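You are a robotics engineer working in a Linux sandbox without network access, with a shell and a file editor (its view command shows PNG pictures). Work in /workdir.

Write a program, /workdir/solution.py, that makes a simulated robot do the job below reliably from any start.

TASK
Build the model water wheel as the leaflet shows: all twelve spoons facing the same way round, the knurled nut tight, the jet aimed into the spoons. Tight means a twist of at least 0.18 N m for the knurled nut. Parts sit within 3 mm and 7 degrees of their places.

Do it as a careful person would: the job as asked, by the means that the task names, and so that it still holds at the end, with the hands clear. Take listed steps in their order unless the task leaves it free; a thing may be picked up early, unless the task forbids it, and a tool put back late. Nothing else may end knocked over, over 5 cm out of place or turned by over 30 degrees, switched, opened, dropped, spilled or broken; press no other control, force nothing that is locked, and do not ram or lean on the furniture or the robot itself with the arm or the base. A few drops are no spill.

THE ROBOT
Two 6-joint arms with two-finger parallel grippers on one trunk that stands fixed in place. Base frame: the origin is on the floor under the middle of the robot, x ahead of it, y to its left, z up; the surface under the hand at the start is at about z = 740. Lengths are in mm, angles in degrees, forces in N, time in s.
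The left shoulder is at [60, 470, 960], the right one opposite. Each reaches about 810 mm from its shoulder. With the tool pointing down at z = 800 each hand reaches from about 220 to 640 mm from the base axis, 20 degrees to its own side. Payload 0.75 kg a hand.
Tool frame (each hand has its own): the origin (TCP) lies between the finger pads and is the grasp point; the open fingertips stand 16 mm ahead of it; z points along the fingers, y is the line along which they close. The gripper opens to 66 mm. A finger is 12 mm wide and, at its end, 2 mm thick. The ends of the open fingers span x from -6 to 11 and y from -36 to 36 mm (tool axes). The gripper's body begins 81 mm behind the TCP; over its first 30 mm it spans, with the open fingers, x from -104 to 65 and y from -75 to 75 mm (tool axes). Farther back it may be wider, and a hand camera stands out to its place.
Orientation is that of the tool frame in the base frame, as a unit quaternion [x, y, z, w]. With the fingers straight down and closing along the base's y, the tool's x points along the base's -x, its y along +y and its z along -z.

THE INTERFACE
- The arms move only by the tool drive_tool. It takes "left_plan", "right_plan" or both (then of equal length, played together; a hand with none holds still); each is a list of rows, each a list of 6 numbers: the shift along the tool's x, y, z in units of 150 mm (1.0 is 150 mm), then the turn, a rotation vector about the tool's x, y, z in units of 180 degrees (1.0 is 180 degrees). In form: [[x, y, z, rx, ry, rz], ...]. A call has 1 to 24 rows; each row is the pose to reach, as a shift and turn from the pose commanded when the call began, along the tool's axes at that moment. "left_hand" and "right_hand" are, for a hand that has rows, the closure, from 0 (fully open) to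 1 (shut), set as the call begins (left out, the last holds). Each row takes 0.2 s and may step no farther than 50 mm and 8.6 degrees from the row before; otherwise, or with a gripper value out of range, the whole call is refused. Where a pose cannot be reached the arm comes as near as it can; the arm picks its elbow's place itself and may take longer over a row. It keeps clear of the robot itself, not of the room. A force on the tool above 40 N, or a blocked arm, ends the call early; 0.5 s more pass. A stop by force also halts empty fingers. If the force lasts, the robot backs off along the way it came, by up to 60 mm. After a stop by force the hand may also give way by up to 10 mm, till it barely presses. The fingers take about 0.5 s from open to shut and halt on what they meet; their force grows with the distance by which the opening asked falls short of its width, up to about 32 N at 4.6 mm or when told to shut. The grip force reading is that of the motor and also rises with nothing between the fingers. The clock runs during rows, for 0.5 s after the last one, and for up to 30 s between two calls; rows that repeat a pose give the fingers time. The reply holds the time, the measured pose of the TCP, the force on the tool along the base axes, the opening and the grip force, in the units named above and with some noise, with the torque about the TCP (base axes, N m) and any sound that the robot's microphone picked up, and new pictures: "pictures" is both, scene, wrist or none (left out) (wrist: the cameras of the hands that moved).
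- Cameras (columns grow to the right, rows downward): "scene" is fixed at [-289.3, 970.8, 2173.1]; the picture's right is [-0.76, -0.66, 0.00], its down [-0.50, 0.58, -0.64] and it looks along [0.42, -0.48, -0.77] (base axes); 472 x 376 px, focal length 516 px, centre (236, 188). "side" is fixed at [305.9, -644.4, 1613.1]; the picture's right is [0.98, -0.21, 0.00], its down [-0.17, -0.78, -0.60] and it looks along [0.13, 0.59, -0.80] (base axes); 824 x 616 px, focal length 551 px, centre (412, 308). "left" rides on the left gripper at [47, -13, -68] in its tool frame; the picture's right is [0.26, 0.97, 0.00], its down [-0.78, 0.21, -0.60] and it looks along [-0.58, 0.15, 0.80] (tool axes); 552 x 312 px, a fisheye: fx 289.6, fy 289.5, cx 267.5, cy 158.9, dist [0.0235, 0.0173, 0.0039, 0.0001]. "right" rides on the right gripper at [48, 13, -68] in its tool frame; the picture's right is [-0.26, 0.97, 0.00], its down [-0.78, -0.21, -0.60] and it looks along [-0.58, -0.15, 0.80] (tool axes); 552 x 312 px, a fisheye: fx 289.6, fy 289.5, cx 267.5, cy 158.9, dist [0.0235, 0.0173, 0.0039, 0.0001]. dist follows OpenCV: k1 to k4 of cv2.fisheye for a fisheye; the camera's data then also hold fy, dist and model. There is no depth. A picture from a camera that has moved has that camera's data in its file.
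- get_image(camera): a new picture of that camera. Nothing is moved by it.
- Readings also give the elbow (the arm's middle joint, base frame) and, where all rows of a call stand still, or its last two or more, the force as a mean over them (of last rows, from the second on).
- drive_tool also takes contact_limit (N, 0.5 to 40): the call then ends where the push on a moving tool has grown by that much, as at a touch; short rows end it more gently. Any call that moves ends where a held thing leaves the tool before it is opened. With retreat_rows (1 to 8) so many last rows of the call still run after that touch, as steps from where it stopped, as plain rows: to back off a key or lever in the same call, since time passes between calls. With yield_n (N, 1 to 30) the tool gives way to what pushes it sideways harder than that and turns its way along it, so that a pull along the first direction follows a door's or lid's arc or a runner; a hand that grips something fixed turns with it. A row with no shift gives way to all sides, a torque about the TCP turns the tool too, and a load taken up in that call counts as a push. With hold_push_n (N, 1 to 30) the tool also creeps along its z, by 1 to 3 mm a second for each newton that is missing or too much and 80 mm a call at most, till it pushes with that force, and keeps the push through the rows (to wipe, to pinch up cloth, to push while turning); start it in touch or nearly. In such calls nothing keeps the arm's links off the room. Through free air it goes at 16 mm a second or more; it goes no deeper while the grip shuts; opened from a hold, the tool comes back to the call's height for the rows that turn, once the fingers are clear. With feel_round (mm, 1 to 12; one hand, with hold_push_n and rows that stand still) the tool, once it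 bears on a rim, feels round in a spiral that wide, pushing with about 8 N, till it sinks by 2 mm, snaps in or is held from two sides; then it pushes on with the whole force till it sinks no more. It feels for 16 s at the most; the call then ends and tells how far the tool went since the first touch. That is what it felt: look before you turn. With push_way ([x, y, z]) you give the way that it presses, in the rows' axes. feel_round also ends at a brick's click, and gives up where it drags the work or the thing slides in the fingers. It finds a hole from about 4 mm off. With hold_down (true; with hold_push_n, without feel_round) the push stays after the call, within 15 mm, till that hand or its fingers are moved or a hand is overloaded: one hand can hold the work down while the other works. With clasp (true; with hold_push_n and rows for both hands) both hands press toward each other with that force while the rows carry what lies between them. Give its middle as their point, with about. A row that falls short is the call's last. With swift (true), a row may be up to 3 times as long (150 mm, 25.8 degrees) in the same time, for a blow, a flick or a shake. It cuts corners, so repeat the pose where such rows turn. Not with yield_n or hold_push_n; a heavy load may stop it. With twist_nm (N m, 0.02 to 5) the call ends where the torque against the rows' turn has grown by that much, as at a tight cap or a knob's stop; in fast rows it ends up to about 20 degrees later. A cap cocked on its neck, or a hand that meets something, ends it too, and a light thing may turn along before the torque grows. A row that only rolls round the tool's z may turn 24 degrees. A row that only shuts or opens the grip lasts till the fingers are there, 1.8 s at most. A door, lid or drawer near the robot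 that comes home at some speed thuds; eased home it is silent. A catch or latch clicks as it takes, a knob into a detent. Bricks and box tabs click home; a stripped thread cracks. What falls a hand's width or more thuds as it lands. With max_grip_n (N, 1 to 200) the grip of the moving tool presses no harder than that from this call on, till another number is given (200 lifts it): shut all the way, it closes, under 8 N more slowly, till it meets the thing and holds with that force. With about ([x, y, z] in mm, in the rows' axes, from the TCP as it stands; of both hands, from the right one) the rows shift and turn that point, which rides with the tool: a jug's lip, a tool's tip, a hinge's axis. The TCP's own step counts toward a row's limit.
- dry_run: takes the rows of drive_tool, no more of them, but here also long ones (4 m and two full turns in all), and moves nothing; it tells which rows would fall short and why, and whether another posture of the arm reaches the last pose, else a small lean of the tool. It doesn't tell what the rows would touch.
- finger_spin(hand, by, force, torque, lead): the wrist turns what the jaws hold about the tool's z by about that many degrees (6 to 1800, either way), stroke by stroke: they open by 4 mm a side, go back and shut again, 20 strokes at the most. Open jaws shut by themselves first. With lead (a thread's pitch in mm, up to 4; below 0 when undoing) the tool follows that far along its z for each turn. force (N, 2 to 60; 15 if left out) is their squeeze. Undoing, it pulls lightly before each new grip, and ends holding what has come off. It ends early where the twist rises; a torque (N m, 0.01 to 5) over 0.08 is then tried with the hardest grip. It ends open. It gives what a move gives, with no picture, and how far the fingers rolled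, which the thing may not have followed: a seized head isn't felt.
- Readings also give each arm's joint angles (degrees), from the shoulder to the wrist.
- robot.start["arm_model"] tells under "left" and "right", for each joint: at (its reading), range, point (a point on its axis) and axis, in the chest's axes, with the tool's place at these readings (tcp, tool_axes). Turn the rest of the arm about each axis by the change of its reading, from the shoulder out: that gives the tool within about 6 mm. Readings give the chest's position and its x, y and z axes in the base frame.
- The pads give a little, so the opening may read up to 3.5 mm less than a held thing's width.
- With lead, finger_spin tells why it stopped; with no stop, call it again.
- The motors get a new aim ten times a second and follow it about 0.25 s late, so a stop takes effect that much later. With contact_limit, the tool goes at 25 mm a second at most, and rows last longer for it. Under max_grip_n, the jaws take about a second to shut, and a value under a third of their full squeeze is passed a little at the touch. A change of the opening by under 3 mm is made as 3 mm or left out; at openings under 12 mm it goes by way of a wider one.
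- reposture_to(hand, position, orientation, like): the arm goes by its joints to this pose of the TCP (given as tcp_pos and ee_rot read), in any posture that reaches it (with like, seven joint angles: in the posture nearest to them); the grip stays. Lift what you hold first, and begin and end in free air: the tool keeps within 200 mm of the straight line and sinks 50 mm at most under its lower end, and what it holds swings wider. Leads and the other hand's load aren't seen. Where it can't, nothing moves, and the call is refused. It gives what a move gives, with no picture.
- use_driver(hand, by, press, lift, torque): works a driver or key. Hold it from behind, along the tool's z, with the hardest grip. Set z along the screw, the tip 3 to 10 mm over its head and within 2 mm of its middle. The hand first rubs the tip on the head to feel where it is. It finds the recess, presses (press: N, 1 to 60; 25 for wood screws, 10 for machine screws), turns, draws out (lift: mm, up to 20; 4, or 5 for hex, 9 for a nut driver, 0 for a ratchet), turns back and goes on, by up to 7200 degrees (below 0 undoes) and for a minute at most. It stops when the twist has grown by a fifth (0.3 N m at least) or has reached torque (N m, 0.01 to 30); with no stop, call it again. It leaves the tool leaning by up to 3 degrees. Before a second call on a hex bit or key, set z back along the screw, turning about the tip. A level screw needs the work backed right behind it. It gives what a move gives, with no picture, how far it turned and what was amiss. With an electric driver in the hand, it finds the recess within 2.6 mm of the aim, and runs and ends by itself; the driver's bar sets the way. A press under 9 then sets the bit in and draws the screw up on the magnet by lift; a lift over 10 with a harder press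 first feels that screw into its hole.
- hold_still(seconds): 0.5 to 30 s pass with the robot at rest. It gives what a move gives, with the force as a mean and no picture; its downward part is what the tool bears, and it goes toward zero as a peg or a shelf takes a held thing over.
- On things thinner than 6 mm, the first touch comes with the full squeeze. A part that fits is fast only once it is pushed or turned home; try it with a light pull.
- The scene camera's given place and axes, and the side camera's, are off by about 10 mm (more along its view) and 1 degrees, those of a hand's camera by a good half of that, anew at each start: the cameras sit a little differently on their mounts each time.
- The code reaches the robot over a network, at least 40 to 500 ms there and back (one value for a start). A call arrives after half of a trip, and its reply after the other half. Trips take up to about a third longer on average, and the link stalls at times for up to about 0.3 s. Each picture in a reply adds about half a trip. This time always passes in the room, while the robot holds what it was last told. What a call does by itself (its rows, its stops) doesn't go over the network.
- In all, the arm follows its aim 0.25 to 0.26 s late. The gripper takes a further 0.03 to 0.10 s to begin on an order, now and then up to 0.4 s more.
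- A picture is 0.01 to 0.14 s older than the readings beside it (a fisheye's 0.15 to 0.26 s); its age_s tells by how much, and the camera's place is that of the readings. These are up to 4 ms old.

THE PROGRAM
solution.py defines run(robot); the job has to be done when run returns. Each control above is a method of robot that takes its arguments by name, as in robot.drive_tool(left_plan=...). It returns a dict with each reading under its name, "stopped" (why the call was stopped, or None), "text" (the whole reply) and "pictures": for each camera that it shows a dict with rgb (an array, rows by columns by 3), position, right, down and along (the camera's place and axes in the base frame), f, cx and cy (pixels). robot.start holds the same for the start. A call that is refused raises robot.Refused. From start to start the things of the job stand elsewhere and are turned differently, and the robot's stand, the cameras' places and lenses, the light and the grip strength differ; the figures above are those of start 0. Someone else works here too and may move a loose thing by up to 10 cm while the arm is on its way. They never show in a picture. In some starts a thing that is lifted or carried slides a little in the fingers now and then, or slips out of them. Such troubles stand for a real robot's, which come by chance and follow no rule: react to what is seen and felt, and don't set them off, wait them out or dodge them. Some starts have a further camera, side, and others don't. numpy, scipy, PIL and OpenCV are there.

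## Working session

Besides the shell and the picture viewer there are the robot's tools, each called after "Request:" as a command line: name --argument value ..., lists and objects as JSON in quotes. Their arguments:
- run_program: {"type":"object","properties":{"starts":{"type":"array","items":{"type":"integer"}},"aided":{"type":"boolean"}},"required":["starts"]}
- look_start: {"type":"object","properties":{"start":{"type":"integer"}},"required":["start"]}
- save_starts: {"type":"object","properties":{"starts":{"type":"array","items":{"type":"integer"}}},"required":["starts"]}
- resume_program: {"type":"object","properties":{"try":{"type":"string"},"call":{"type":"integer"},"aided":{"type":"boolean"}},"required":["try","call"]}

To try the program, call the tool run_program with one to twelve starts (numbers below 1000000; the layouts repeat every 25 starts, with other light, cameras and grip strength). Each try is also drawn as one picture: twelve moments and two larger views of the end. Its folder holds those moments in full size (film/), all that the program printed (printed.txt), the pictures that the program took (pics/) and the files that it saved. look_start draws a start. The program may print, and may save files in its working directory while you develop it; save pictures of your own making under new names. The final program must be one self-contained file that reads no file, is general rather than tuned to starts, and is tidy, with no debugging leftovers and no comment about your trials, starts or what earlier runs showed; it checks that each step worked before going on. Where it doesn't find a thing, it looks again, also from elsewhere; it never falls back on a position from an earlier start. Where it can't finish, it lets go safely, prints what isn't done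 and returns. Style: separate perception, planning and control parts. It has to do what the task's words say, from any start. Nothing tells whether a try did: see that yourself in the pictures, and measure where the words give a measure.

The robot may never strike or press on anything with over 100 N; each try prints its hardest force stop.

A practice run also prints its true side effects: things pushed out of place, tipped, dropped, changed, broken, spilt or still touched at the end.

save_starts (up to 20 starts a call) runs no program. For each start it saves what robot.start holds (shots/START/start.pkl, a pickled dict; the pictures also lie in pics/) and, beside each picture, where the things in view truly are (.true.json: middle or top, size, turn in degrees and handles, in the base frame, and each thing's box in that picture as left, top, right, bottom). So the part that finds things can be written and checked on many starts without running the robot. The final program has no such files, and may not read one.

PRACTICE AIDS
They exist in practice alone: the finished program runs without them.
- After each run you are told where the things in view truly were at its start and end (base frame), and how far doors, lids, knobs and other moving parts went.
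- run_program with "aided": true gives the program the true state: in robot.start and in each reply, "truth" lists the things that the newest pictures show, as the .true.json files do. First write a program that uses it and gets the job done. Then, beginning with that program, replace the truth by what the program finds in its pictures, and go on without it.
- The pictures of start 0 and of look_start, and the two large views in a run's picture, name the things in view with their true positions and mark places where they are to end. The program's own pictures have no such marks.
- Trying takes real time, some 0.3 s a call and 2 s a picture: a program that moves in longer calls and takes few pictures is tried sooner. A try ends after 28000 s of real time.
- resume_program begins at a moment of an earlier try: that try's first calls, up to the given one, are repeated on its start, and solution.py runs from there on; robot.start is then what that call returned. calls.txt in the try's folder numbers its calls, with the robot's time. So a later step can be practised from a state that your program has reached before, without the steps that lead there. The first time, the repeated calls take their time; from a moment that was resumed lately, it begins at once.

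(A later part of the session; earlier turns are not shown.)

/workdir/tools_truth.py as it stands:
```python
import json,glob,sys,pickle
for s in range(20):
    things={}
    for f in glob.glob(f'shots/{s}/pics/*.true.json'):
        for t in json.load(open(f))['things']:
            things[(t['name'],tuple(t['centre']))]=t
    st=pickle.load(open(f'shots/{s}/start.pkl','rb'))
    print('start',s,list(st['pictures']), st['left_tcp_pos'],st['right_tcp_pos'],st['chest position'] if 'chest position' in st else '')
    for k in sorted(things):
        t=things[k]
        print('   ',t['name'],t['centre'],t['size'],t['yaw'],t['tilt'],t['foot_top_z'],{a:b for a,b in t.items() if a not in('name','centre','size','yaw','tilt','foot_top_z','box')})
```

View /workdir/shots/0/pics/000_side.png

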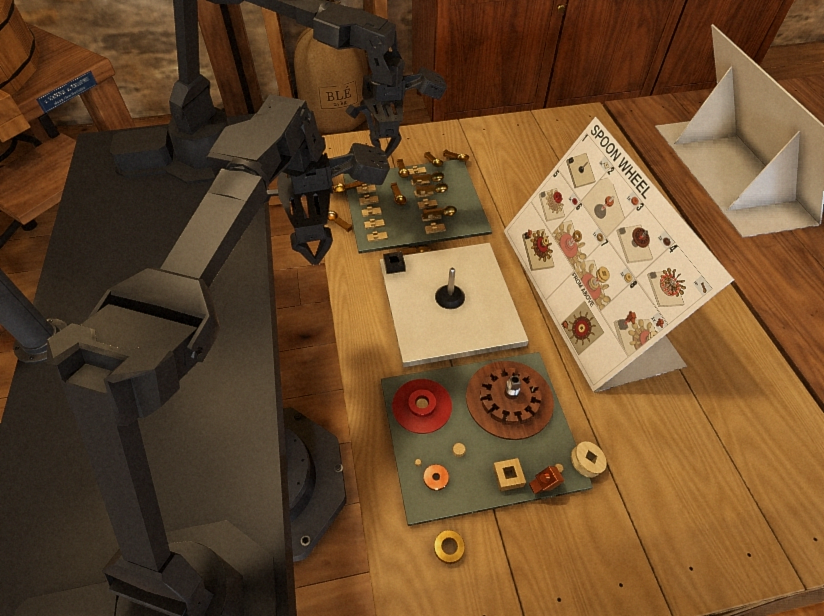

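```bash
cd /workdir; mkdir -p v; python3 tools_truth.py | grep -v "brass spoon" ; python3 - <<'E'
import cv2
im=cv2.imread('shots/0/pics/000_side.png')
cv2.imwrite('v/a.png',cv2.resize(im[110:400,495:745],None,fx=4,fy=4,interpolation=cv2.INTER_CUBIC))
cv2.imwrite('v/b.png',cv2.resize(im[235:580,370:620],None,fx=4,fy=4,interpolation=cv2.INTER_CUBIC))
E
```

```text
start 0 ['scene', 'right', 'left', 'side'] [420.4, 218.5, 979.9] [280.6, -72.7, 1051.0] [0.2, -0.1, 960.0]
    cover plate [412.0, -207.0, 758.0] [100.0, 100.0, 16.0] -90.0 0 [750.0, 766.0] {}
    thrust washer [407.0, -337.0, 754.0] [37.0, 37.0, 8.0] -170.0 0 [750.0, 758.0] {}
    wheel stand [515.0, 10.0, 793.0] [260.0, 240.0, 106.0] -90.0 0 [740.0, 846.0] {}
    wooden hub [565.0, -225.0, 784.0] [147.0, 147.0, 69.0] -90.0 0 [750.0, 819.0] {}
start 1 ['scene', 'right', 'left', 'side'] [359.0, 215.6, 1038.0] [327.0, -136.2, 994.1] [-0.1, 0.1, 960.0]
    cover plate [417.0, -278.0, 758.0] [100.0, 100.0, 16.0] -90.0 0 [750.0, 766.0] {}
    thrust washer [476.0, -421.0, 754.0] [37.0, 37.0, 8.0] 9.0 0 [750.0, 758.0] {}
    wheel stand [520.0, -23.0, 793.0] [260.0, 240.0, 106.0] 90.0 0 [740.0, 846.0] {}
    wooden hub [570.0, -295.0, 784.0] [147.0, 147.0, 69.0] -90.0 0 [750.0, 819.0] {}
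start 2 ['scene', 'right', 'left', 'side'] [429.4, 263.5, 987.4] [280.3, -73.9, 1049.7] [0.0, -0.2, 960.0]
    cover plate [355.0, -267.0, 758.0] [100.0, 100.0, 16.0] -88.0 0 [750.0, 766.0] {}
    thrust washer [310.0, -358.0, 754.0] [37.0, 37.0, 8.0] 16.0 0 [750.0, 758.0] {}
    wheel stand [465.0, -40.0, 793.0] [260.0, 240.0, 106.0] -90.0 0 [740.0, 846.0] {}
    wooden hub [508.0, -280.0, 784.0] [147.0, 147.0, 69.0] -88.0 0 [750.0, 819.0] {}
start 3 ['scene', 'right', 'left', 'side'] [366.9, 289.8, 990.1] [287.0, -41.4, 1071.7] [0.1, 0.1, 960.2]
    cover plate [357.0, -259.0, 758.0] [100.0, 100.0, 16.0] -94.0 0 [750.0, 766.0] {}
    thrust washer [291.0, -374.0, 754.0] [37.0, 37.0, 8.0] -169.0 0 [750.0, 758.0] {}
    wheel stand [491.0, -34.0, 793.0] [260.0, 240.0, 106.0] -91.0 0 [740.0, 846.0] {}
    wooden hub [509.0, -286.0, 784.0] [147.0, 147.0, 69.0] -94.0 0 [750.0, 819.0] {}
start 4 ['scene', 'right', 'left', 'side'] [366.9, 200.3, 1004.2] [333.8, -117.4, 1034.1] [0.1, -0.0, 960.0]
    cover plate [315.0, -311.0, 758.0] [100.0, 100.0, 16.0] -92.0 0 [750.0, 766.0] {}
    thrust washer [285.0, -509.0, 751.0] [37.0, 37.0, 8.0] -12.0 24 [739.0, 764.0] {}
    wheel stand [415.0, -90.0, 793.0] [260.0, 240.0, 106.0] -90.0 0 [740.0, 846.0] {}
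    wooden hub [468.0, -333.0, 784.0] [147.0, 147.0, 69.0] -92.0 0 [750.0, 819.0] {}
start 5 ['scene', 'right', 'left', 'side'] [324.8, 142.1, 1008.2] [332.8, -120.7, 1018.6] [-0.1, -0.1, 959.9]
    cover plate [367.0, -278.0, 758.0] [100.0, 100.0, 16.0] -90.0 0 [750.0, 766.0] {}
    thrust washer [402.0, -491.0, 744.0] [37.0, 37.0, 8.0] -174.0 0 [740.0, 748.0] {}
    wheel stand [465.0, -40.0, 793.0] [260.0, 240.0, 106.0] -90.0 0 [740.0, 846.0] {}
    wooden hub [520.0, -295.0, 784.0] [147.0, 147.0, 69.0] -90.0 0 [750.0, 819.0] {}
start 6 ['scene', 'right', 'left', 'side'] [359.5, 297.5, 1066.4] [281.4, -70.1, 1045.6] [0.1, -0.0, 960.1]
    cover plate [392.0, -430.0, 756.0] [100.0, 100.0, 16.0] 89.0 10 [740.0, 773.0] {}
    thrust washer [440.0, -249.0, 754.0] [37.0, 37.0, 8.0] -97.0 0 [750.0, 758.0] {}
    wheel stand [525.0, 3.0, 793.0] [260.0, 240.0, 106.0] -98.0 0 [740.0, 846.0] {}
    wooden hub [570.0, -245.0, 784.0] [147.0, 147.0, 69.0] -90.0 0 [750.0, 819.0] {}
start 7 ['scene', 'right', 'left', 'side'] [321.2, 150.4, 1033.4] [276.4, -86.9, 1072.8] [-0.1, -0.1, 960.0]
    cover plate [367.0, -278.0, 758.0] [100.0, 100.0, 16.0] -90.0 0 [750.0, 766.0] {}
    thrust washer [303.0, -376.0, 753.0] [37.0, 37.0, 8.0] -153.0 31 [738.0, 769.0] {}
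    wheel stand [467.0, -48.0, 793.0] [260.0, 240.0, 106.0] -87.0 0 [740.0, 846.0] {}
    wooden hub [520.0, -295.0, 784.0] [147.0, 147.0, 69.0] -90.0 0 [750.0, 819.0] {}
start 8 ['scene', 'right', 'left', 'side'] [308.4, 174.7, 1087.4] [334.8, -114.2, 978.6] [-0.2, 0.0, 960.1]
    cover plate [317.0, -328.0, 758.0] [100.0, 100.0, 16.0] -90.0 0 [750.0, 766.0] {}
    thrust washer [289.0, -542.0, 744.0] [37.0, 37.0, 8.0] 169.0 0 [740.0, 748.0] {}
    wheel stand [414.0, -86.0, 793.0] [260.0, 240.0, 106.0] -96.0 0 [740.0, 846.0] {}
    wooden hub [470.0, -345.0, 784.0] [147.0, 147.0, 69.0] -90.0 0 [750.0, 819.0] {}
start 9 ['scene', 'right', 'left', 'side'] [452.2, 282.8, 987.1] [279.9, -77.4, 1062.6] [0.1, -0.1, 960.2]
    cover plate [317.0, -278.0, 758.0] [100.0, 100.0, 16.0] -90.0 0 [750.0, 766.0] {}
    thrust washer [239.0, -438.0, 749.0] [37.0, 37.0, 8.0] 112.0 17 [739.0, 760.0] {}
    wheel stand [409.0, -49.0, 793.0] [260.0, 240.0, 106.0] -83.0 0 [740.0, 846.0] {}
    wooden hub [470.0, -295.0, 784.0] [147.0, 147.0, 69.0] -90.0 0 [750.0, 819.0] {}
start 10 ['scene', 'right', 'left', 'side'] [365.0, 204.8, 1039.1] [325.7, -138.8, 1005.9] [-0.0, -0.1, 959.9]
    cover plate [367.0, -328.0, 758.0] [100.0, 100.0, 16.0] -90.0 0 [750.0, 766.0] {}
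    thrust washer [335.0, -519.0, 754.0] [37.0, 37.0, 8.0] 113.0 0 [750.0, 758.0] {}
    wheel stand [464.0, -95.0, 793.0] [260.0, 240.0, 106.0] -90.0 0 [740.0, 846.0] {}
    wooden hub [520.0, -345.0, 784.0] [147.0, 147.0, 69.0] -90.0 0 [750.0, 819.0] {}
start 11 ['scene', 'right', 'left', 'side'] [409.5, 290.4, 989.9] [345.0, -78.4, 1011.0] [0.2, -0.0, 960.1]
    cover plate [413.0, -211.0, 758.0] [100.0, 100.0, 16.0] -90.0 0 [750.0, 766.0] {}
    thrust washer [461.0, -440.0, 744.0] [37.0, 37.0, 8.0] 107.0 0 [740.0, 748.0] {}
    wheel stand [525.0, 3.0, 793.0] [260.0, 240.0, 106.0] -90.0 0 [740.0, 846.0] {}
    wooden hub [566.0, -229.0, 784.0] [147.0, 147.0, 69.0] -90.0 0 [750.0, 819.0] {}
start 12 ['scene', 'right', 'left', 'side'] [356.6, 219.0, 1013.2] [349.7, -53.4, 980.5] [-0.1, 0.2, 960.0]
    cover plate [317.0, -228.0, 758.0] [100.0, 100.0, 16.0] -90.0 0 [750.0, 766.0] {}
    thrust washer [290.0, -328.0, 754.0] [37.0, 37.0, 8.0] -90.0 0 [750.0, 758.0] {}
    wheel stand [420.0, 5.0, 793.0] [260.0, 240.0, 106.0] -82.0 0 [740.0, 846.0] {}
    wooden hub [470.0, -245.0, 784.0] [147.0, 147.0, 69.0] -90.0 0 [750.0, 819.0] {}
start 13 ['scene', 'right', 'left', 'side'] [355.5, 220.3, 990.7] [338.5, -102.7, 982.2] [0.1, 0.1, 960.1]
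    cover plate [410.0, -235.0, 758.0] [100.0, 100.0, 16.0] -90.0 0 [750.0, 766.0] {}
    thrust washer [358.0, -339.0, 754.0] [37.0, 37.0, 8.0] 142.0 0 [750.0, 758.0] {}
    wheel stand [508.0, 14.0, 793.0] [260.0, 240.0, 106.0] -95.0 0 [740.0, 846.0] {}
    wooden hub [563.0, -252.0, 784.0] [147.0, 147.0, 69.0] -90.0 0 [750.0, 819.0] {}
start 14 ['scene', 'right', 'left', 'side'] [363.9, 207.1, 1036.3] [278.0, -82.9, 1050.0] [-0.2, -0.1, 959.9]
    cover plate [355.0, -266.0, 758.0] [100.0, 100.0, 16.0] -88.0 0 [750.0, 766.0] {}
    thrust washer [296.0, -458.0, 752.0] [37.0, 37.0, 8.0] -173.0 24 [738.0, 765.0] {}
    wheel stand [468.0, -23.0, 793.0] [260.0, 240.0, 106.0] -89.0 0 [740.0, 846.0] {}
    wooden hub [508.0, -278.0, 784.0] [147.0, 147.0, 69.0] -88.0 0 [750.0, 819.0] {}
start 15 ['scene', 'right', 'left', 'side'] [378.4, 178.0, 993.5] [342.4, -89.7, 982.2] [-0.1, 0.1, 959.8]
    cover plate [367.0, -278.0, 758.0] [100.0, 100.0, 16.0] -90.0 0 [750.0, 766.0] {}
    thrust washer [517.0, -494.0, 744.0] [37.0, 37.0, 8.0] 176.0 0 [740.0, 748.0] {}
    wheel stand [473.0, -45.0, 793.0] [260.0, 240.0, 106.0] -91.0 0 [740.0, 846.0] {}
    wooden hub [520.0, -295.0, 784.0] [147.0, 147.0, 69.0] -90.0 0 [750.0, 819.0] {}
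start 16 ['scene', 'right', 'left', 'side'] [321.9, 148.4, 1037.7] [329.5, -129.3, 1049.0] [0.1, 0.0, 960.1]
    cover plate [365.0, -285.0, 758.0] [100.0, 100.0, 16.0] -91.0 0 [750.0, 766.0] {}
    thrust washer [374.0, -408.0, 754.0] [37.0, 37.0, 8.0] 0.0 0 [750.0, 758.0] {}
    wheel stand [473.0, -74.0, 793.0] [260.0, 240.0, 106.0] -179.0 0 [740.0, 846.0] {}
    wooden hub [518.0, -304.0, 784.0] [147.0, 147.0, 69.0] -91.0 0 [750.0, 819.0] {}
start 17 ['scene', 'right', 'left', 'side'] [366.9, 201.7, 1036.7] [351.0, -43.2, 988.9] [0.1, -0.1, 960.0]
    cover plate [357.0, -209.0, 758.0] [100.0, 100.0, 16.0] -92.0 0 [750.0, 766.0] {}
    thrust washer [322.0, -374.0, 754.0] [37.0, 37.0, 8.0] -144.0 0 [750.0, 758.0] {}
    wheel stand [465.0, 10.0, 793.0] [260.0, 240.0, 106.0] -90.0 0 [740.0, 846.0] {}
    wooden hub [509.0, -231.0, 784.0] [147.0, 147.0, 69.0] -92.0 0 [750.0, 819.0] {}
start 18 ['scene', 'right', 'left', 'side'] [481.7, 340.5, 988.8] [276.4, -87.5, 1068.6] [-0.0, 0.0, 960.2]
    cover plate [417.0, -228.0, 758.0] [100.0, 100.0, 16.0] -90.0 0 [750.0, 766.0] {}
    thrust washer [367.0, -388.0, 754.0] [37.0, 37.0, 8.0] -16.0 0 [750.0, 758.0] {}
    wheel stand [515.0, -6.0, 793.0] [260.0, 240.0, 106.0] -89.0 0 [740.0, 846.0] {}
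    wooden hub [570.0, -245.0, 784.0] [147.0, 147.0, 69.0] -90.0 0 [750.0, 819.0] {}
start 19 ['scene', 'right', 'left', 'side'] [326.8, 136.6, 990.3] [380.4, -173.5, 989.5] [-0.3, 0.0, 959.9]
    cover plate [417.0, -278.0, 758.0] [100.0, 100.0, 16.0] -90.0 0 [750.0, 766.0] {}
    thrust washer [341.0, -490.0, 744.0] [37.0, 37.0, 8.0] -3.0 0 [740.0, 748.0] {}
    wheel stand [506.0, -36.0, 793.0] [260.0, 240.0, 106.0] -81.0 0 [740.0, 846.0] {}
    wooden hub [570.0, -295.0, 784.0] [147.0, 147.0, 69.0] -90.0 0 [750.0, 819.0] {}
```

View /workdir/v/a.png

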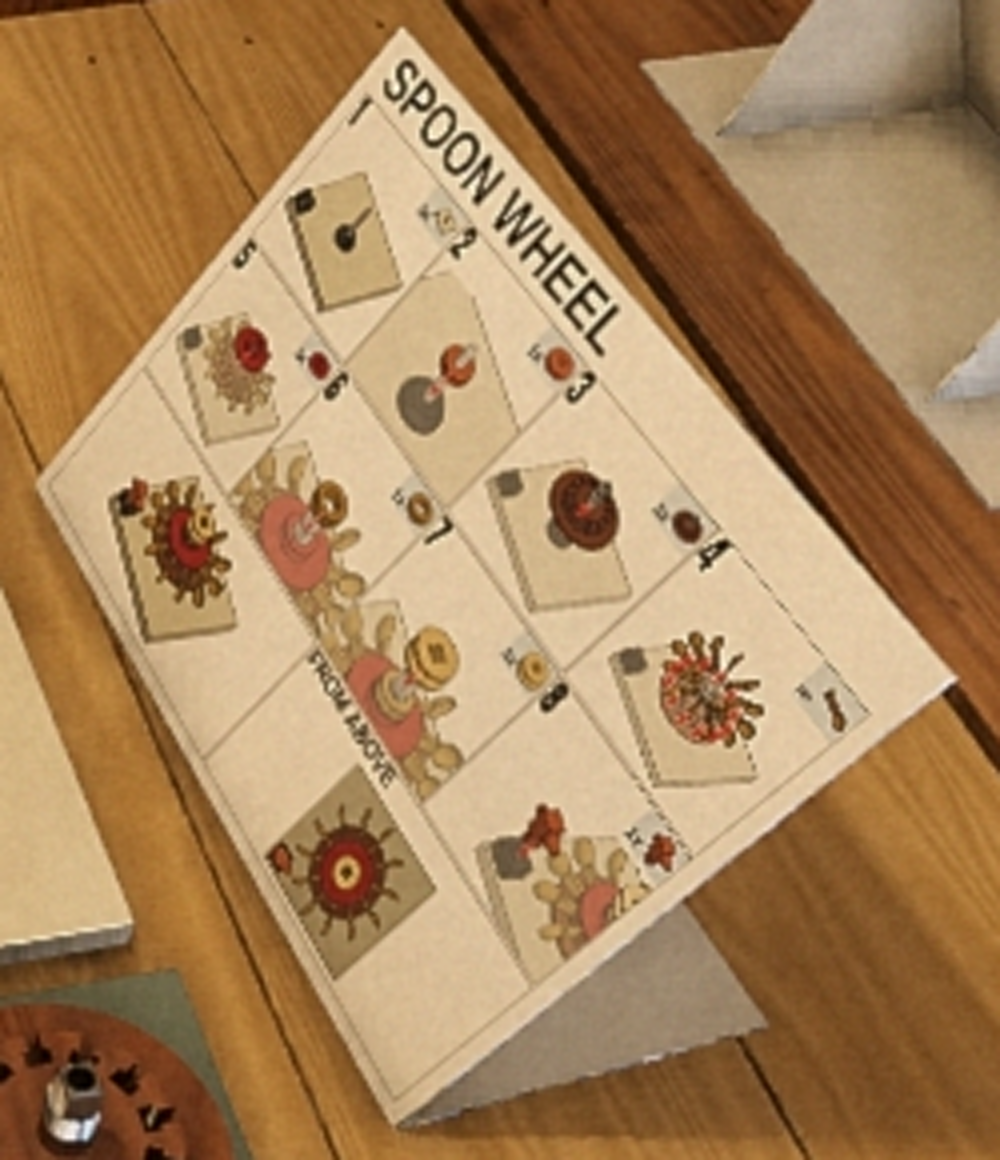

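View /workdir/v/b.png

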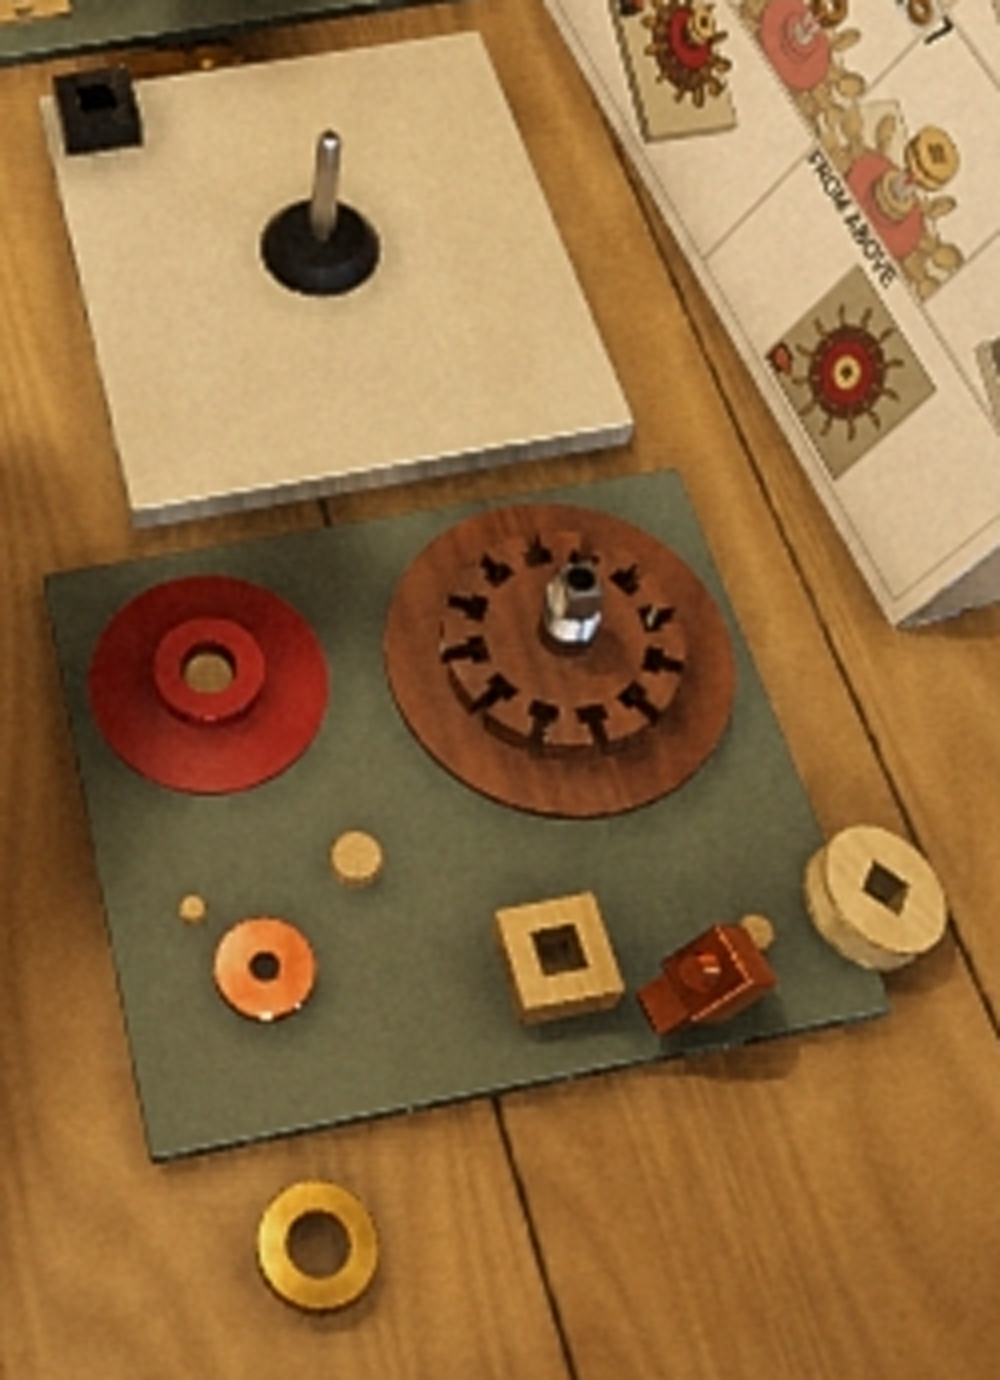

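Request:
save_starts --starts '[20,21,22,23,24,25,26,27,28,29]'

```text
shots/20: start.pkl, pics/000_scene.true.json, pics/000_right.true.json, pics/000_left.true.json, pics/000_side.true.json
shots/21: start.pkl, pics/000_scene.true.json, pics/000_right.true.json, pics/000_left.true.json, pics/000_side.true.json
shots/22: start.pkl, pics/000_scene.true.json, pics/000_right.true.json, pics/000_left.true.json, pics/000_side.true.json
shots/23: start.pkl, pics/000_scene.true.json, pics/000_right.true.json, pics/000_left.true.json, pics/000_side.true.json
shots/24: start.pkl, pics/000_scene.true.json, pics/000_right.true.json, pics/000_left.true.json, pics/000_side.true.json
shots/25: start.pkl, pics/000_scene.true.json, pics/000_right.true.json, pics/000_left.true.json, pics/000_side.true.json
shots/26: start.pkl, pics/000_scene.true.json, pics/000_right.true.json, pics/000_left.true.json, pics/000_side.true.json
shots/27: start.pkl, pics/000_scene.true.json, pics/000_right.true.json, pics/000_left.true.json, pics/000_side.true.json
shots/28: start.pkl, pics/000_scene.true.json, pics/000_right.true.json, pics/000_left.true.json, pics/000_side.true.json
shots/29: start.pkl, pics/000_scene.true.json, pics/000_right.true.json, pics/000_left.true.json, pics/000_side.true.json
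```

```bash
cd /workdir; python3 - <<'E'
import cv2,numpy as np,os,json
for g in range(0,30,6):
    ims=[]
    for s in range(g,g+6):
        f=f'shots/{s}/pics/000_side.png'
        if not os.path.exists(f): print('no side',s); f=f'shots/{s}/pics/000_scene.png'
        im=cv2.imread(f); print(s,im.shape, json.load(open(f.replace('.png','.json'))))
        im=cv2.resize(im,(660,493),interpolation=cv2.INTER_AREA)
        cv2.putText(im,str(s),(5,25),0,1,(0,255,255),2)
        ims.append(im)
    cv2.imwrite(f'v/g{g}.png',np.vstack([np.hstack(ims[:3]),np.hstack(ims[3:])]))
E
```

```text
0 (616, 824, 3) {'position': [305.9, -644.4, 1613.1], 'right': [0.9778, -0.2096, 0.0], 'down': [-0.1673, -0.7805, -0.6024], 'along': [0.1263, 0.589, -0.7982], 'f': 550.7, 'cx': 412.0, 'cy': 308.0, 'age_s': 0.093}
1 (616, 824, 3) {'position': [-81.9, -943.8, 2269.1], 'right': [0.8569, -0.5156, 0.0], 'down': [-0.4156, -0.6907, -0.5919], 'along': [0.3051, 0.5071, -0.806], 'f': 846.2, 'cx': 412.0, 'cy': 308.0, 'age_s': 0.078}
2 (616, 824, 3) {'position': [-213.9, -587.7, 1921.1], 'right': [0.6586, -0.7525, 0.0], 'down': [-0.6089, -0.533, -0.5876], 'along': [0.4421, 0.387, -0.8092], 'f': 846.2, 'cx': 412.0, 'cy': 308.0, 'age_s': 0.129}
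3 (616, 824, 3) {'position': [-367.0, 1019.7, 2057.0], 'right': [-0.7843, -0.6204, 0.0], 'down': [-0.4485, 0.5669, -0.691], 'along': [0.4287, -0.5419, -0.7228], 'f': 846.2, 'cx': 412.0, 'cy': 308.0, 'age_s': 0.073}
4 (616, 824, 3) {'position': [1074.0, 232.2, 1537.3], 'right': [-0.3607, 0.9327, 0.0], 'down': [0.6291, 0.2433, -0.7383], 'along': [-0.6886, -0.2663, -0.6745], 'f': 653.3, 'cx': 412.0, 'cy': 308.0, 'age_s': 0.064}
5 (616, 824, 3) {'position': [106.8, 786.2, 1418.1], 'right': [-0.9476, -0.3195, 0.0], 'down': [-0.2006, 0.5949, -0.7783], 'along': [0.2487, -0.7375, -0.6279], 'f': 707.7, 'cx': 412.0, 'cy': 308.0, 'age_s': 0.08}
6 (616, 824, 3) {'position': [-195.6, 1286.3, 1895.1], 'right': [-0.8659, -0.5002, 0.0], 'down': [-0.3183, 0.551, -0.7714], 'along': [0.3859, -0.668, -0.6363], 'f': 846.2, 'cx': 412.0, 'cy': 308.0, 'age_s': 0.044}
7 (616, 824, 3) {'position': [941.9, 234.0, 1690.4], 'right': [-0.3953, 0.9186, 0.0], 'down': [0.7492, 0.3224, -0.5786], 'along': [-0.5314, -0.2287, -0.8156], 'f': 673.2, 'cx': 412.0, 'cy': 308.0, 'age_s': 0.097}
8 (616, 824, 3) {'position': [-378.1, -868.6, 2282.0], 'right': [0.7375, -0.6754, 0.0], 'down': [-0.5475, -0.5978, -0.5855], 'along': [0.3954, 0.4318, -0.8106], 'f': 846.2, 'cx': 412.0, 'cy': 308.0, 'age_s': 0.071}
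9 (616, 824, 3) {'position': [-115.9, -1120.7, 2219.6], 'right': [0.9138, -0.4062, 0.0], 'down': [-0.3137, -0.7057, -0.6353], 'along': [0.258, 0.5805, -0.7723], 'f': 846.2, 'cx': 412.0, 'cy': 308.0, 'age_s': 0.062}
10 (616, 824, 3) {'position': [26.9, 805.9, 1822.2], 'right': [-0.8801, -0.4747, 0.0], 'down': [-0.3644, 0.6756, -0.6409], 'along': [0.3042, -0.564, -0.7677], 'f': 846.2, 'cx': 412.0, 'cy': 308.0, 'age_s': 0.022}
11 (616, 824, 3) {'position': [810.7, -442.2, 1675.2], 'right': [0.7781, 0.6282, 0.0], 'down': [0.5329, -0.66, -0.5296], 'along': [-0.3327, 0.4121, -0.8482], 'f': 521.1, 'cx': 412.0, 'cy': 308.0, 'age_s': 0.021}
12 (616, 824, 3) {'position': [989.9, 589.5, 1428.1], 'right': [-0.6862, 0.7274, 0.0], 'down': [0.4647, 0.4384, -0.7693], 'along': [-0.5596, -0.5279, -0.6389], 'f': 705.8, 'cx': 412.0, 'cy': 308.0, 'age_s': 0.022}
13 (616, 824, 3) {'position': [1499.4, 81.1, 1723.1], 'right': [-0.0967, 0.9953, 0.0], 'down': [0.6186, 0.0601, -0.7834], 'along': [-0.7797, -0.0758, -0.6215], 'f': 846.2, 'cx': 412.0, 'cy': 308.0, 'age_s': 0.118}
14 (616, 824, 3) {'position': [173.9, 765.4, 1452.7], 'right': [-0.9124, -0.4092, 0.0], 'down': [-0.289, 0.6444, -0.708], 'along': [0.2897, -0.646, -0.7062], 'f': 802.0, 'cx': 412.0, 'cy': 308.0, 'age_s': 0.034}
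15 (616, 824, 3) {'position': [829.6, -437.8, 1688.3], 'right': [0.6531, 0.7573, 0.0], 'down': [0.6507, -0.5612, -0.5114], 'along': [-0.3873, 0.334, -0.8593], 'f': 531.6, 'cx': 412.0, 'cy': 308.0, 'age_s': 0.089}
16 (616, 824, 3) {'position': [823.6, 389.8, 1668.3], 'right': [-0.6755, 0.7374, 0.0], 'down': [0.6301, 0.5772, -0.5193], 'along': [-0.383, -0.3508, -0.8546], 'f': 714.2, 'cx': 412.0, 'cy': 308.0, 'age_s': 0.111}
17 (616, 824, 3) {'position': [-70.0, 924.5, 2305.0], 'right': [-0.8452, -0.5344, 0.0], 'down': [-0.4524, 0.7156, -0.5322], 'along': [0.2844, -0.4499, -0.8466], 'f': 846.2, 'cx': 412.0, 'cy': 308.0, 'age_s': 0.026}
18 (616, 824, 3) {'position': [-383.6, 1303.5, 1801.3], 'right': [-0.8205, -0.5716, 0.0], 'down': [-0.3204, 0.46, -0.8281], 'along': [0.4734, -0.6795, -0.5606], 'f': 846.2, 'cx': 412.0, 'cy': 308.0, 'age_s': 0.08}
19 (616, 824, 3) {'position': [104.8, 493.6, 1678.4], 'right': [-0.7751, -0.6319, 0.0], 'down': [-0.5338, 0.6547, -0.5352], 'along': [0.3382, -0.4148, -0.8447], 'f': 720.1, 'cx': 412.0, 'cy': 308.0, 'age_s': 0.042}
20 (616, 824, 3) {'position': [1070.9, -316.5, 1562.9], 'right': [0.4071, 0.9134, 0.0], 'down': [0.6994, -0.3118, -0.6431], 'along': [-0.5874, 0.2618, -0.7658], 'f': 650.5, 'cx': 412.0, 'cy': 308.0, 'age_s': 0.112}
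21 (616, 824, 3) {'position': [-613.1, -1578.0, 2175.5], 'right': [0.8104, -0.5858, 0.0], 'down': [-0.3578, -0.495, -0.7918], 'along': [0.4639, 0.6417, -0.6107], 'f': 846.2, 'cx': 412.0, 'cy': 308.0, 'age_s': 0.044}
22 (616, 824, 3) {'position': [-277.2, 1134.6, 1892.1], 'right': [-0.8219, -0.5697, 0.0], 'down': [-0.3597, 0.5189, -0.7755], 'along': [0.4418, -0.6374, -0.6313], 'f': 846.2, 'cx': 412.0, 'cy': 308.0, 'age_s': 0.041}
23 (616, 824, 3) {'position': [782.5, 423.0, 1700.0], 'right': [-0.6535, 0.7569, 0.0], 'down': [0.657, 0.5672, -0.4966], 'along': [-0.3759, -0.3246, -0.868], 'f': 705.4, 'cx': 412.0, 'cy': 308.0, 'age_s': 0.04}
24 (616, 824, 3) {'position': [-66.6, -1074.2, 2210.3], 'right': [0.8966, -0.4428, 0.0], 'down': [-0.3399, -0.6883, -0.6408], 'along': [0.2838, 0.5746, -0.7677], 'f': 846.2, 'cx': 412.0, 'cy': 308.0, 'age_s': 0.092}
25 (616, 824, 3) {'position': [66.5, -1376.5, 1853.6], 'right': [0.964, -0.2658, 0.0], 'down': [-0.1623, -0.5888, -0.7918], 'along': [0.2105, 0.7633, -0.6107], 'f': 846.2, 'cx': 412.0, 'cy': 308.0, 'age_s': 0.027}
26 (616, 824, 3) {'position': [1252.1, -211.1, 1928.6], 'right': [0.21, 0.9777, 0.0], 'down': [0.7879, -0.1693, -0.5921], 'along': [-0.5789, 0.1244, -0.8058], 'f': 846.2, 'cx': 412.0, 'cy': 308.0, 'age_s': 0.04}
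27 (616, 824, 3) {'position': [385.2, 745.9, 1436.1], 'right': [-0.9988, 0.0491, 0.0], 'down': [0.0339, 0.6889, -0.7241], 'along': [-0.0356, -0.7232, -0.6897], 'f': 672.7, 'cx': 412.0, 'cy': 308.0, 'age_s': 0.054}
28 (616, 824, 3) {'position': [-353.1, -1008.3, 2116.9], 'right': [0.7854, -0.619, 0.0], 'down': [-0.4444, -0.5639, -0.696], 'along': [0.4308, 0.5467, -0.718], 'f': 846.2, 'cx': 412.0, 'cy': 308.0, 'age_s': 0.111}
29 (616, 824, 3) {'position': [-46.2, -692.2, 1967.5], 'right': [0.8155, -0.5787, 0.0], 'down': [-0.4931, -0.6948, -0.5236], 'along': [0.303, 0.427, -0.852], 'f': 841.6, 'cx': 412.0, 'cy': 308.0, 'age_s': 0.049}
```

View /workdir/v/g0.png

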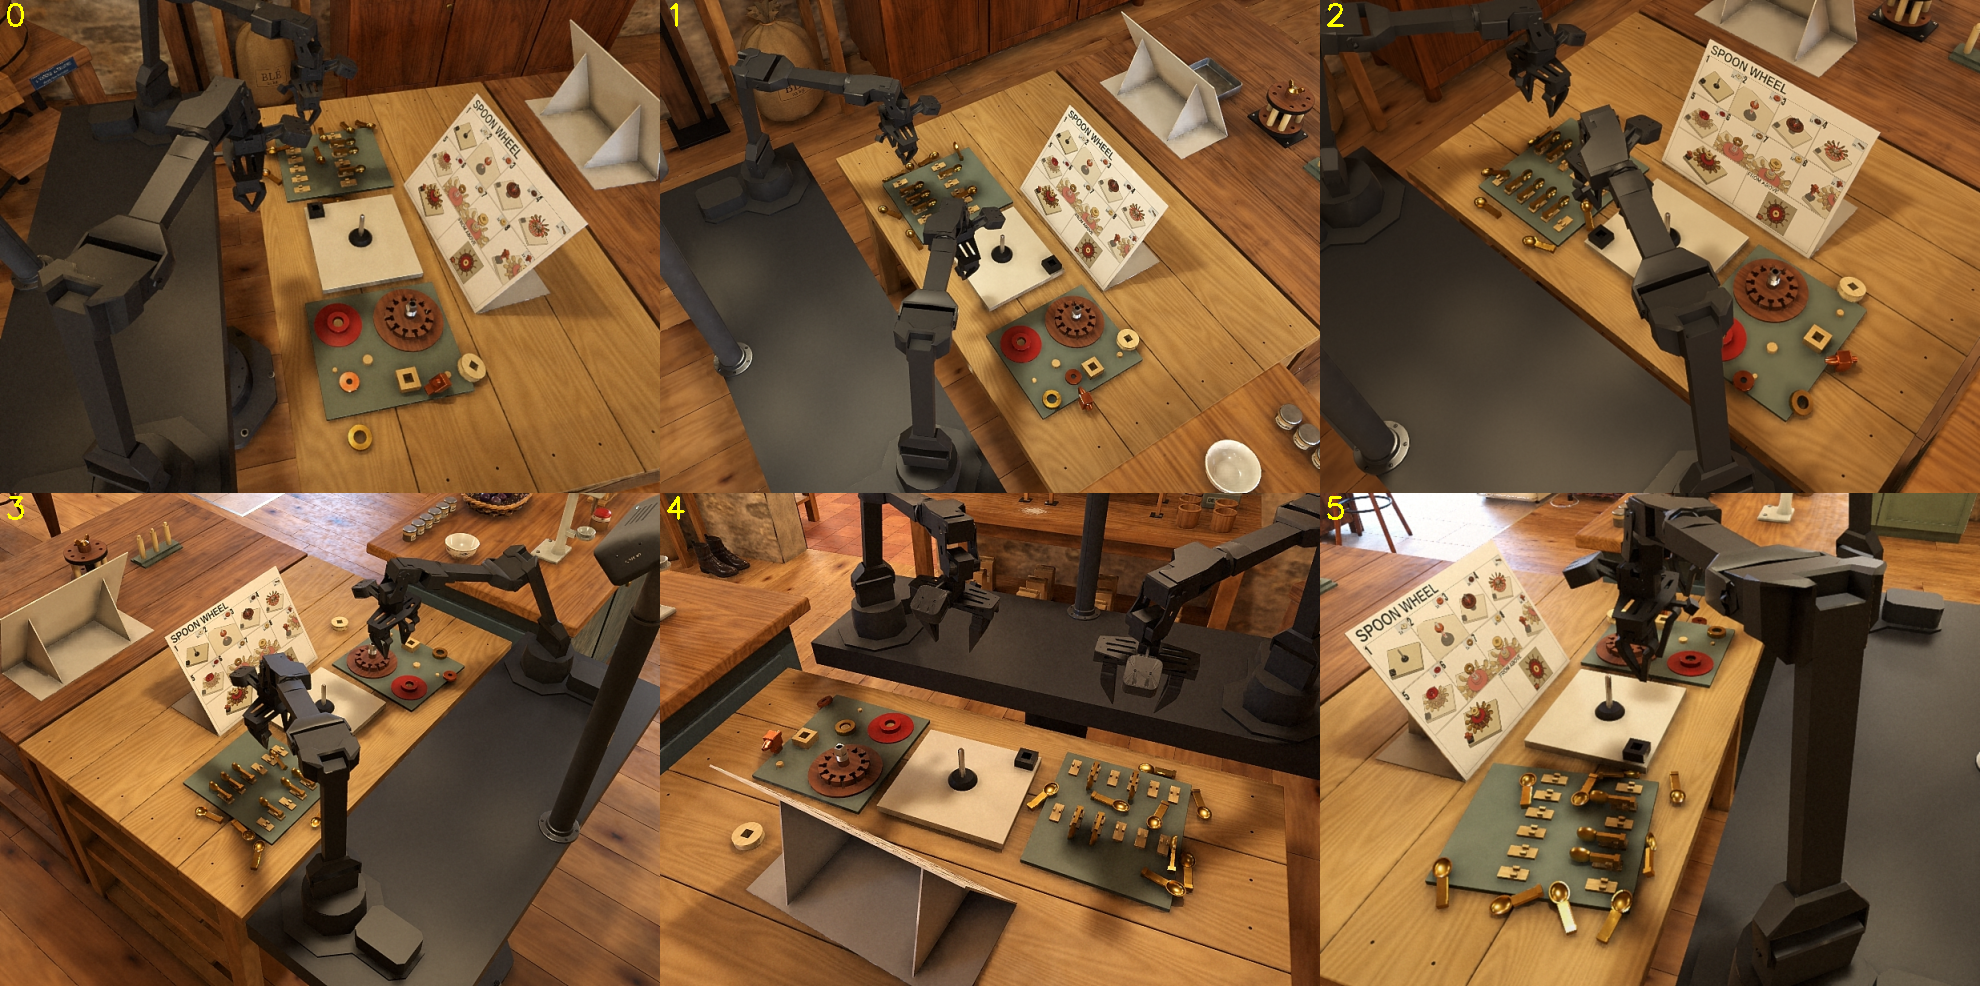

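```bash
cd /workdir; cat > geo.py <<'E'
import numpy as np, cv2
def project(cam,P):
    P=np.asarray(P,float)
    d=P-np.asarray(cam['position'],float)
    x=d@np.asarray(cam['right']); y=d@np.asarray(cam['down']); z=d@np.asarray(cam['along'])
    if cam.get('model')=='fisheye':
        r=np.hypot(x,y); th=np.arctan2(r,z); k=cam['dist']
        td=th*(1+k[0]*th**2+k[1]*th**4+k[2]*th**6+k[3]*th**8)
        s=td/np.maximum(r,1e-9)
        return np.stack([cam['cx']+cam['f']*x*s,cam['cy']+cam['fy']*y*s],-1)
    return np.stack([cam['cx']+cam['f']*x/z,cam['cy']+cam['f']*y/z],-1)
def ortho(cam,im,x0,x1,y0,y1,z,res):
    # top view, x up, y left
    xs=np.arange(x1,x0,-res); ys=np.arange(y1,y0,-res)
    X,Y=np.meshgrid(xs,ys,indexing='ij')
    uv=project(cam,np.stack([X,Y,np.full_like(X,z)],-1)).astype(np.float32)
    return cv2.remap(im,uv[...,0],uv[...,1],cv2.INTER_CUBIC)
E
python3 - <<'E'
import cv2,numpy as np,os,json
from geo import *
for g in range(0,30,6):
    ims=[]
    for s in range(g,g+6):
        f=f'shots/{s}/pics/000_side.png'
        im=cv2.imread(f); cam=json.load(open(f.replace('.png','.json')))
        im=ortho(cam,im,180,760,-680,600,752,1.3)
        cv2.putText(im,str(s),(5,25),0,1,(0,255,255),2)
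        ims.append(im)
    cv2.imwrite(f'v/g{g}.png',np.vstack([np.hstack(ims[i:i+2]) for i in (0,2,4)]))
E
```

```text
(no output)
```

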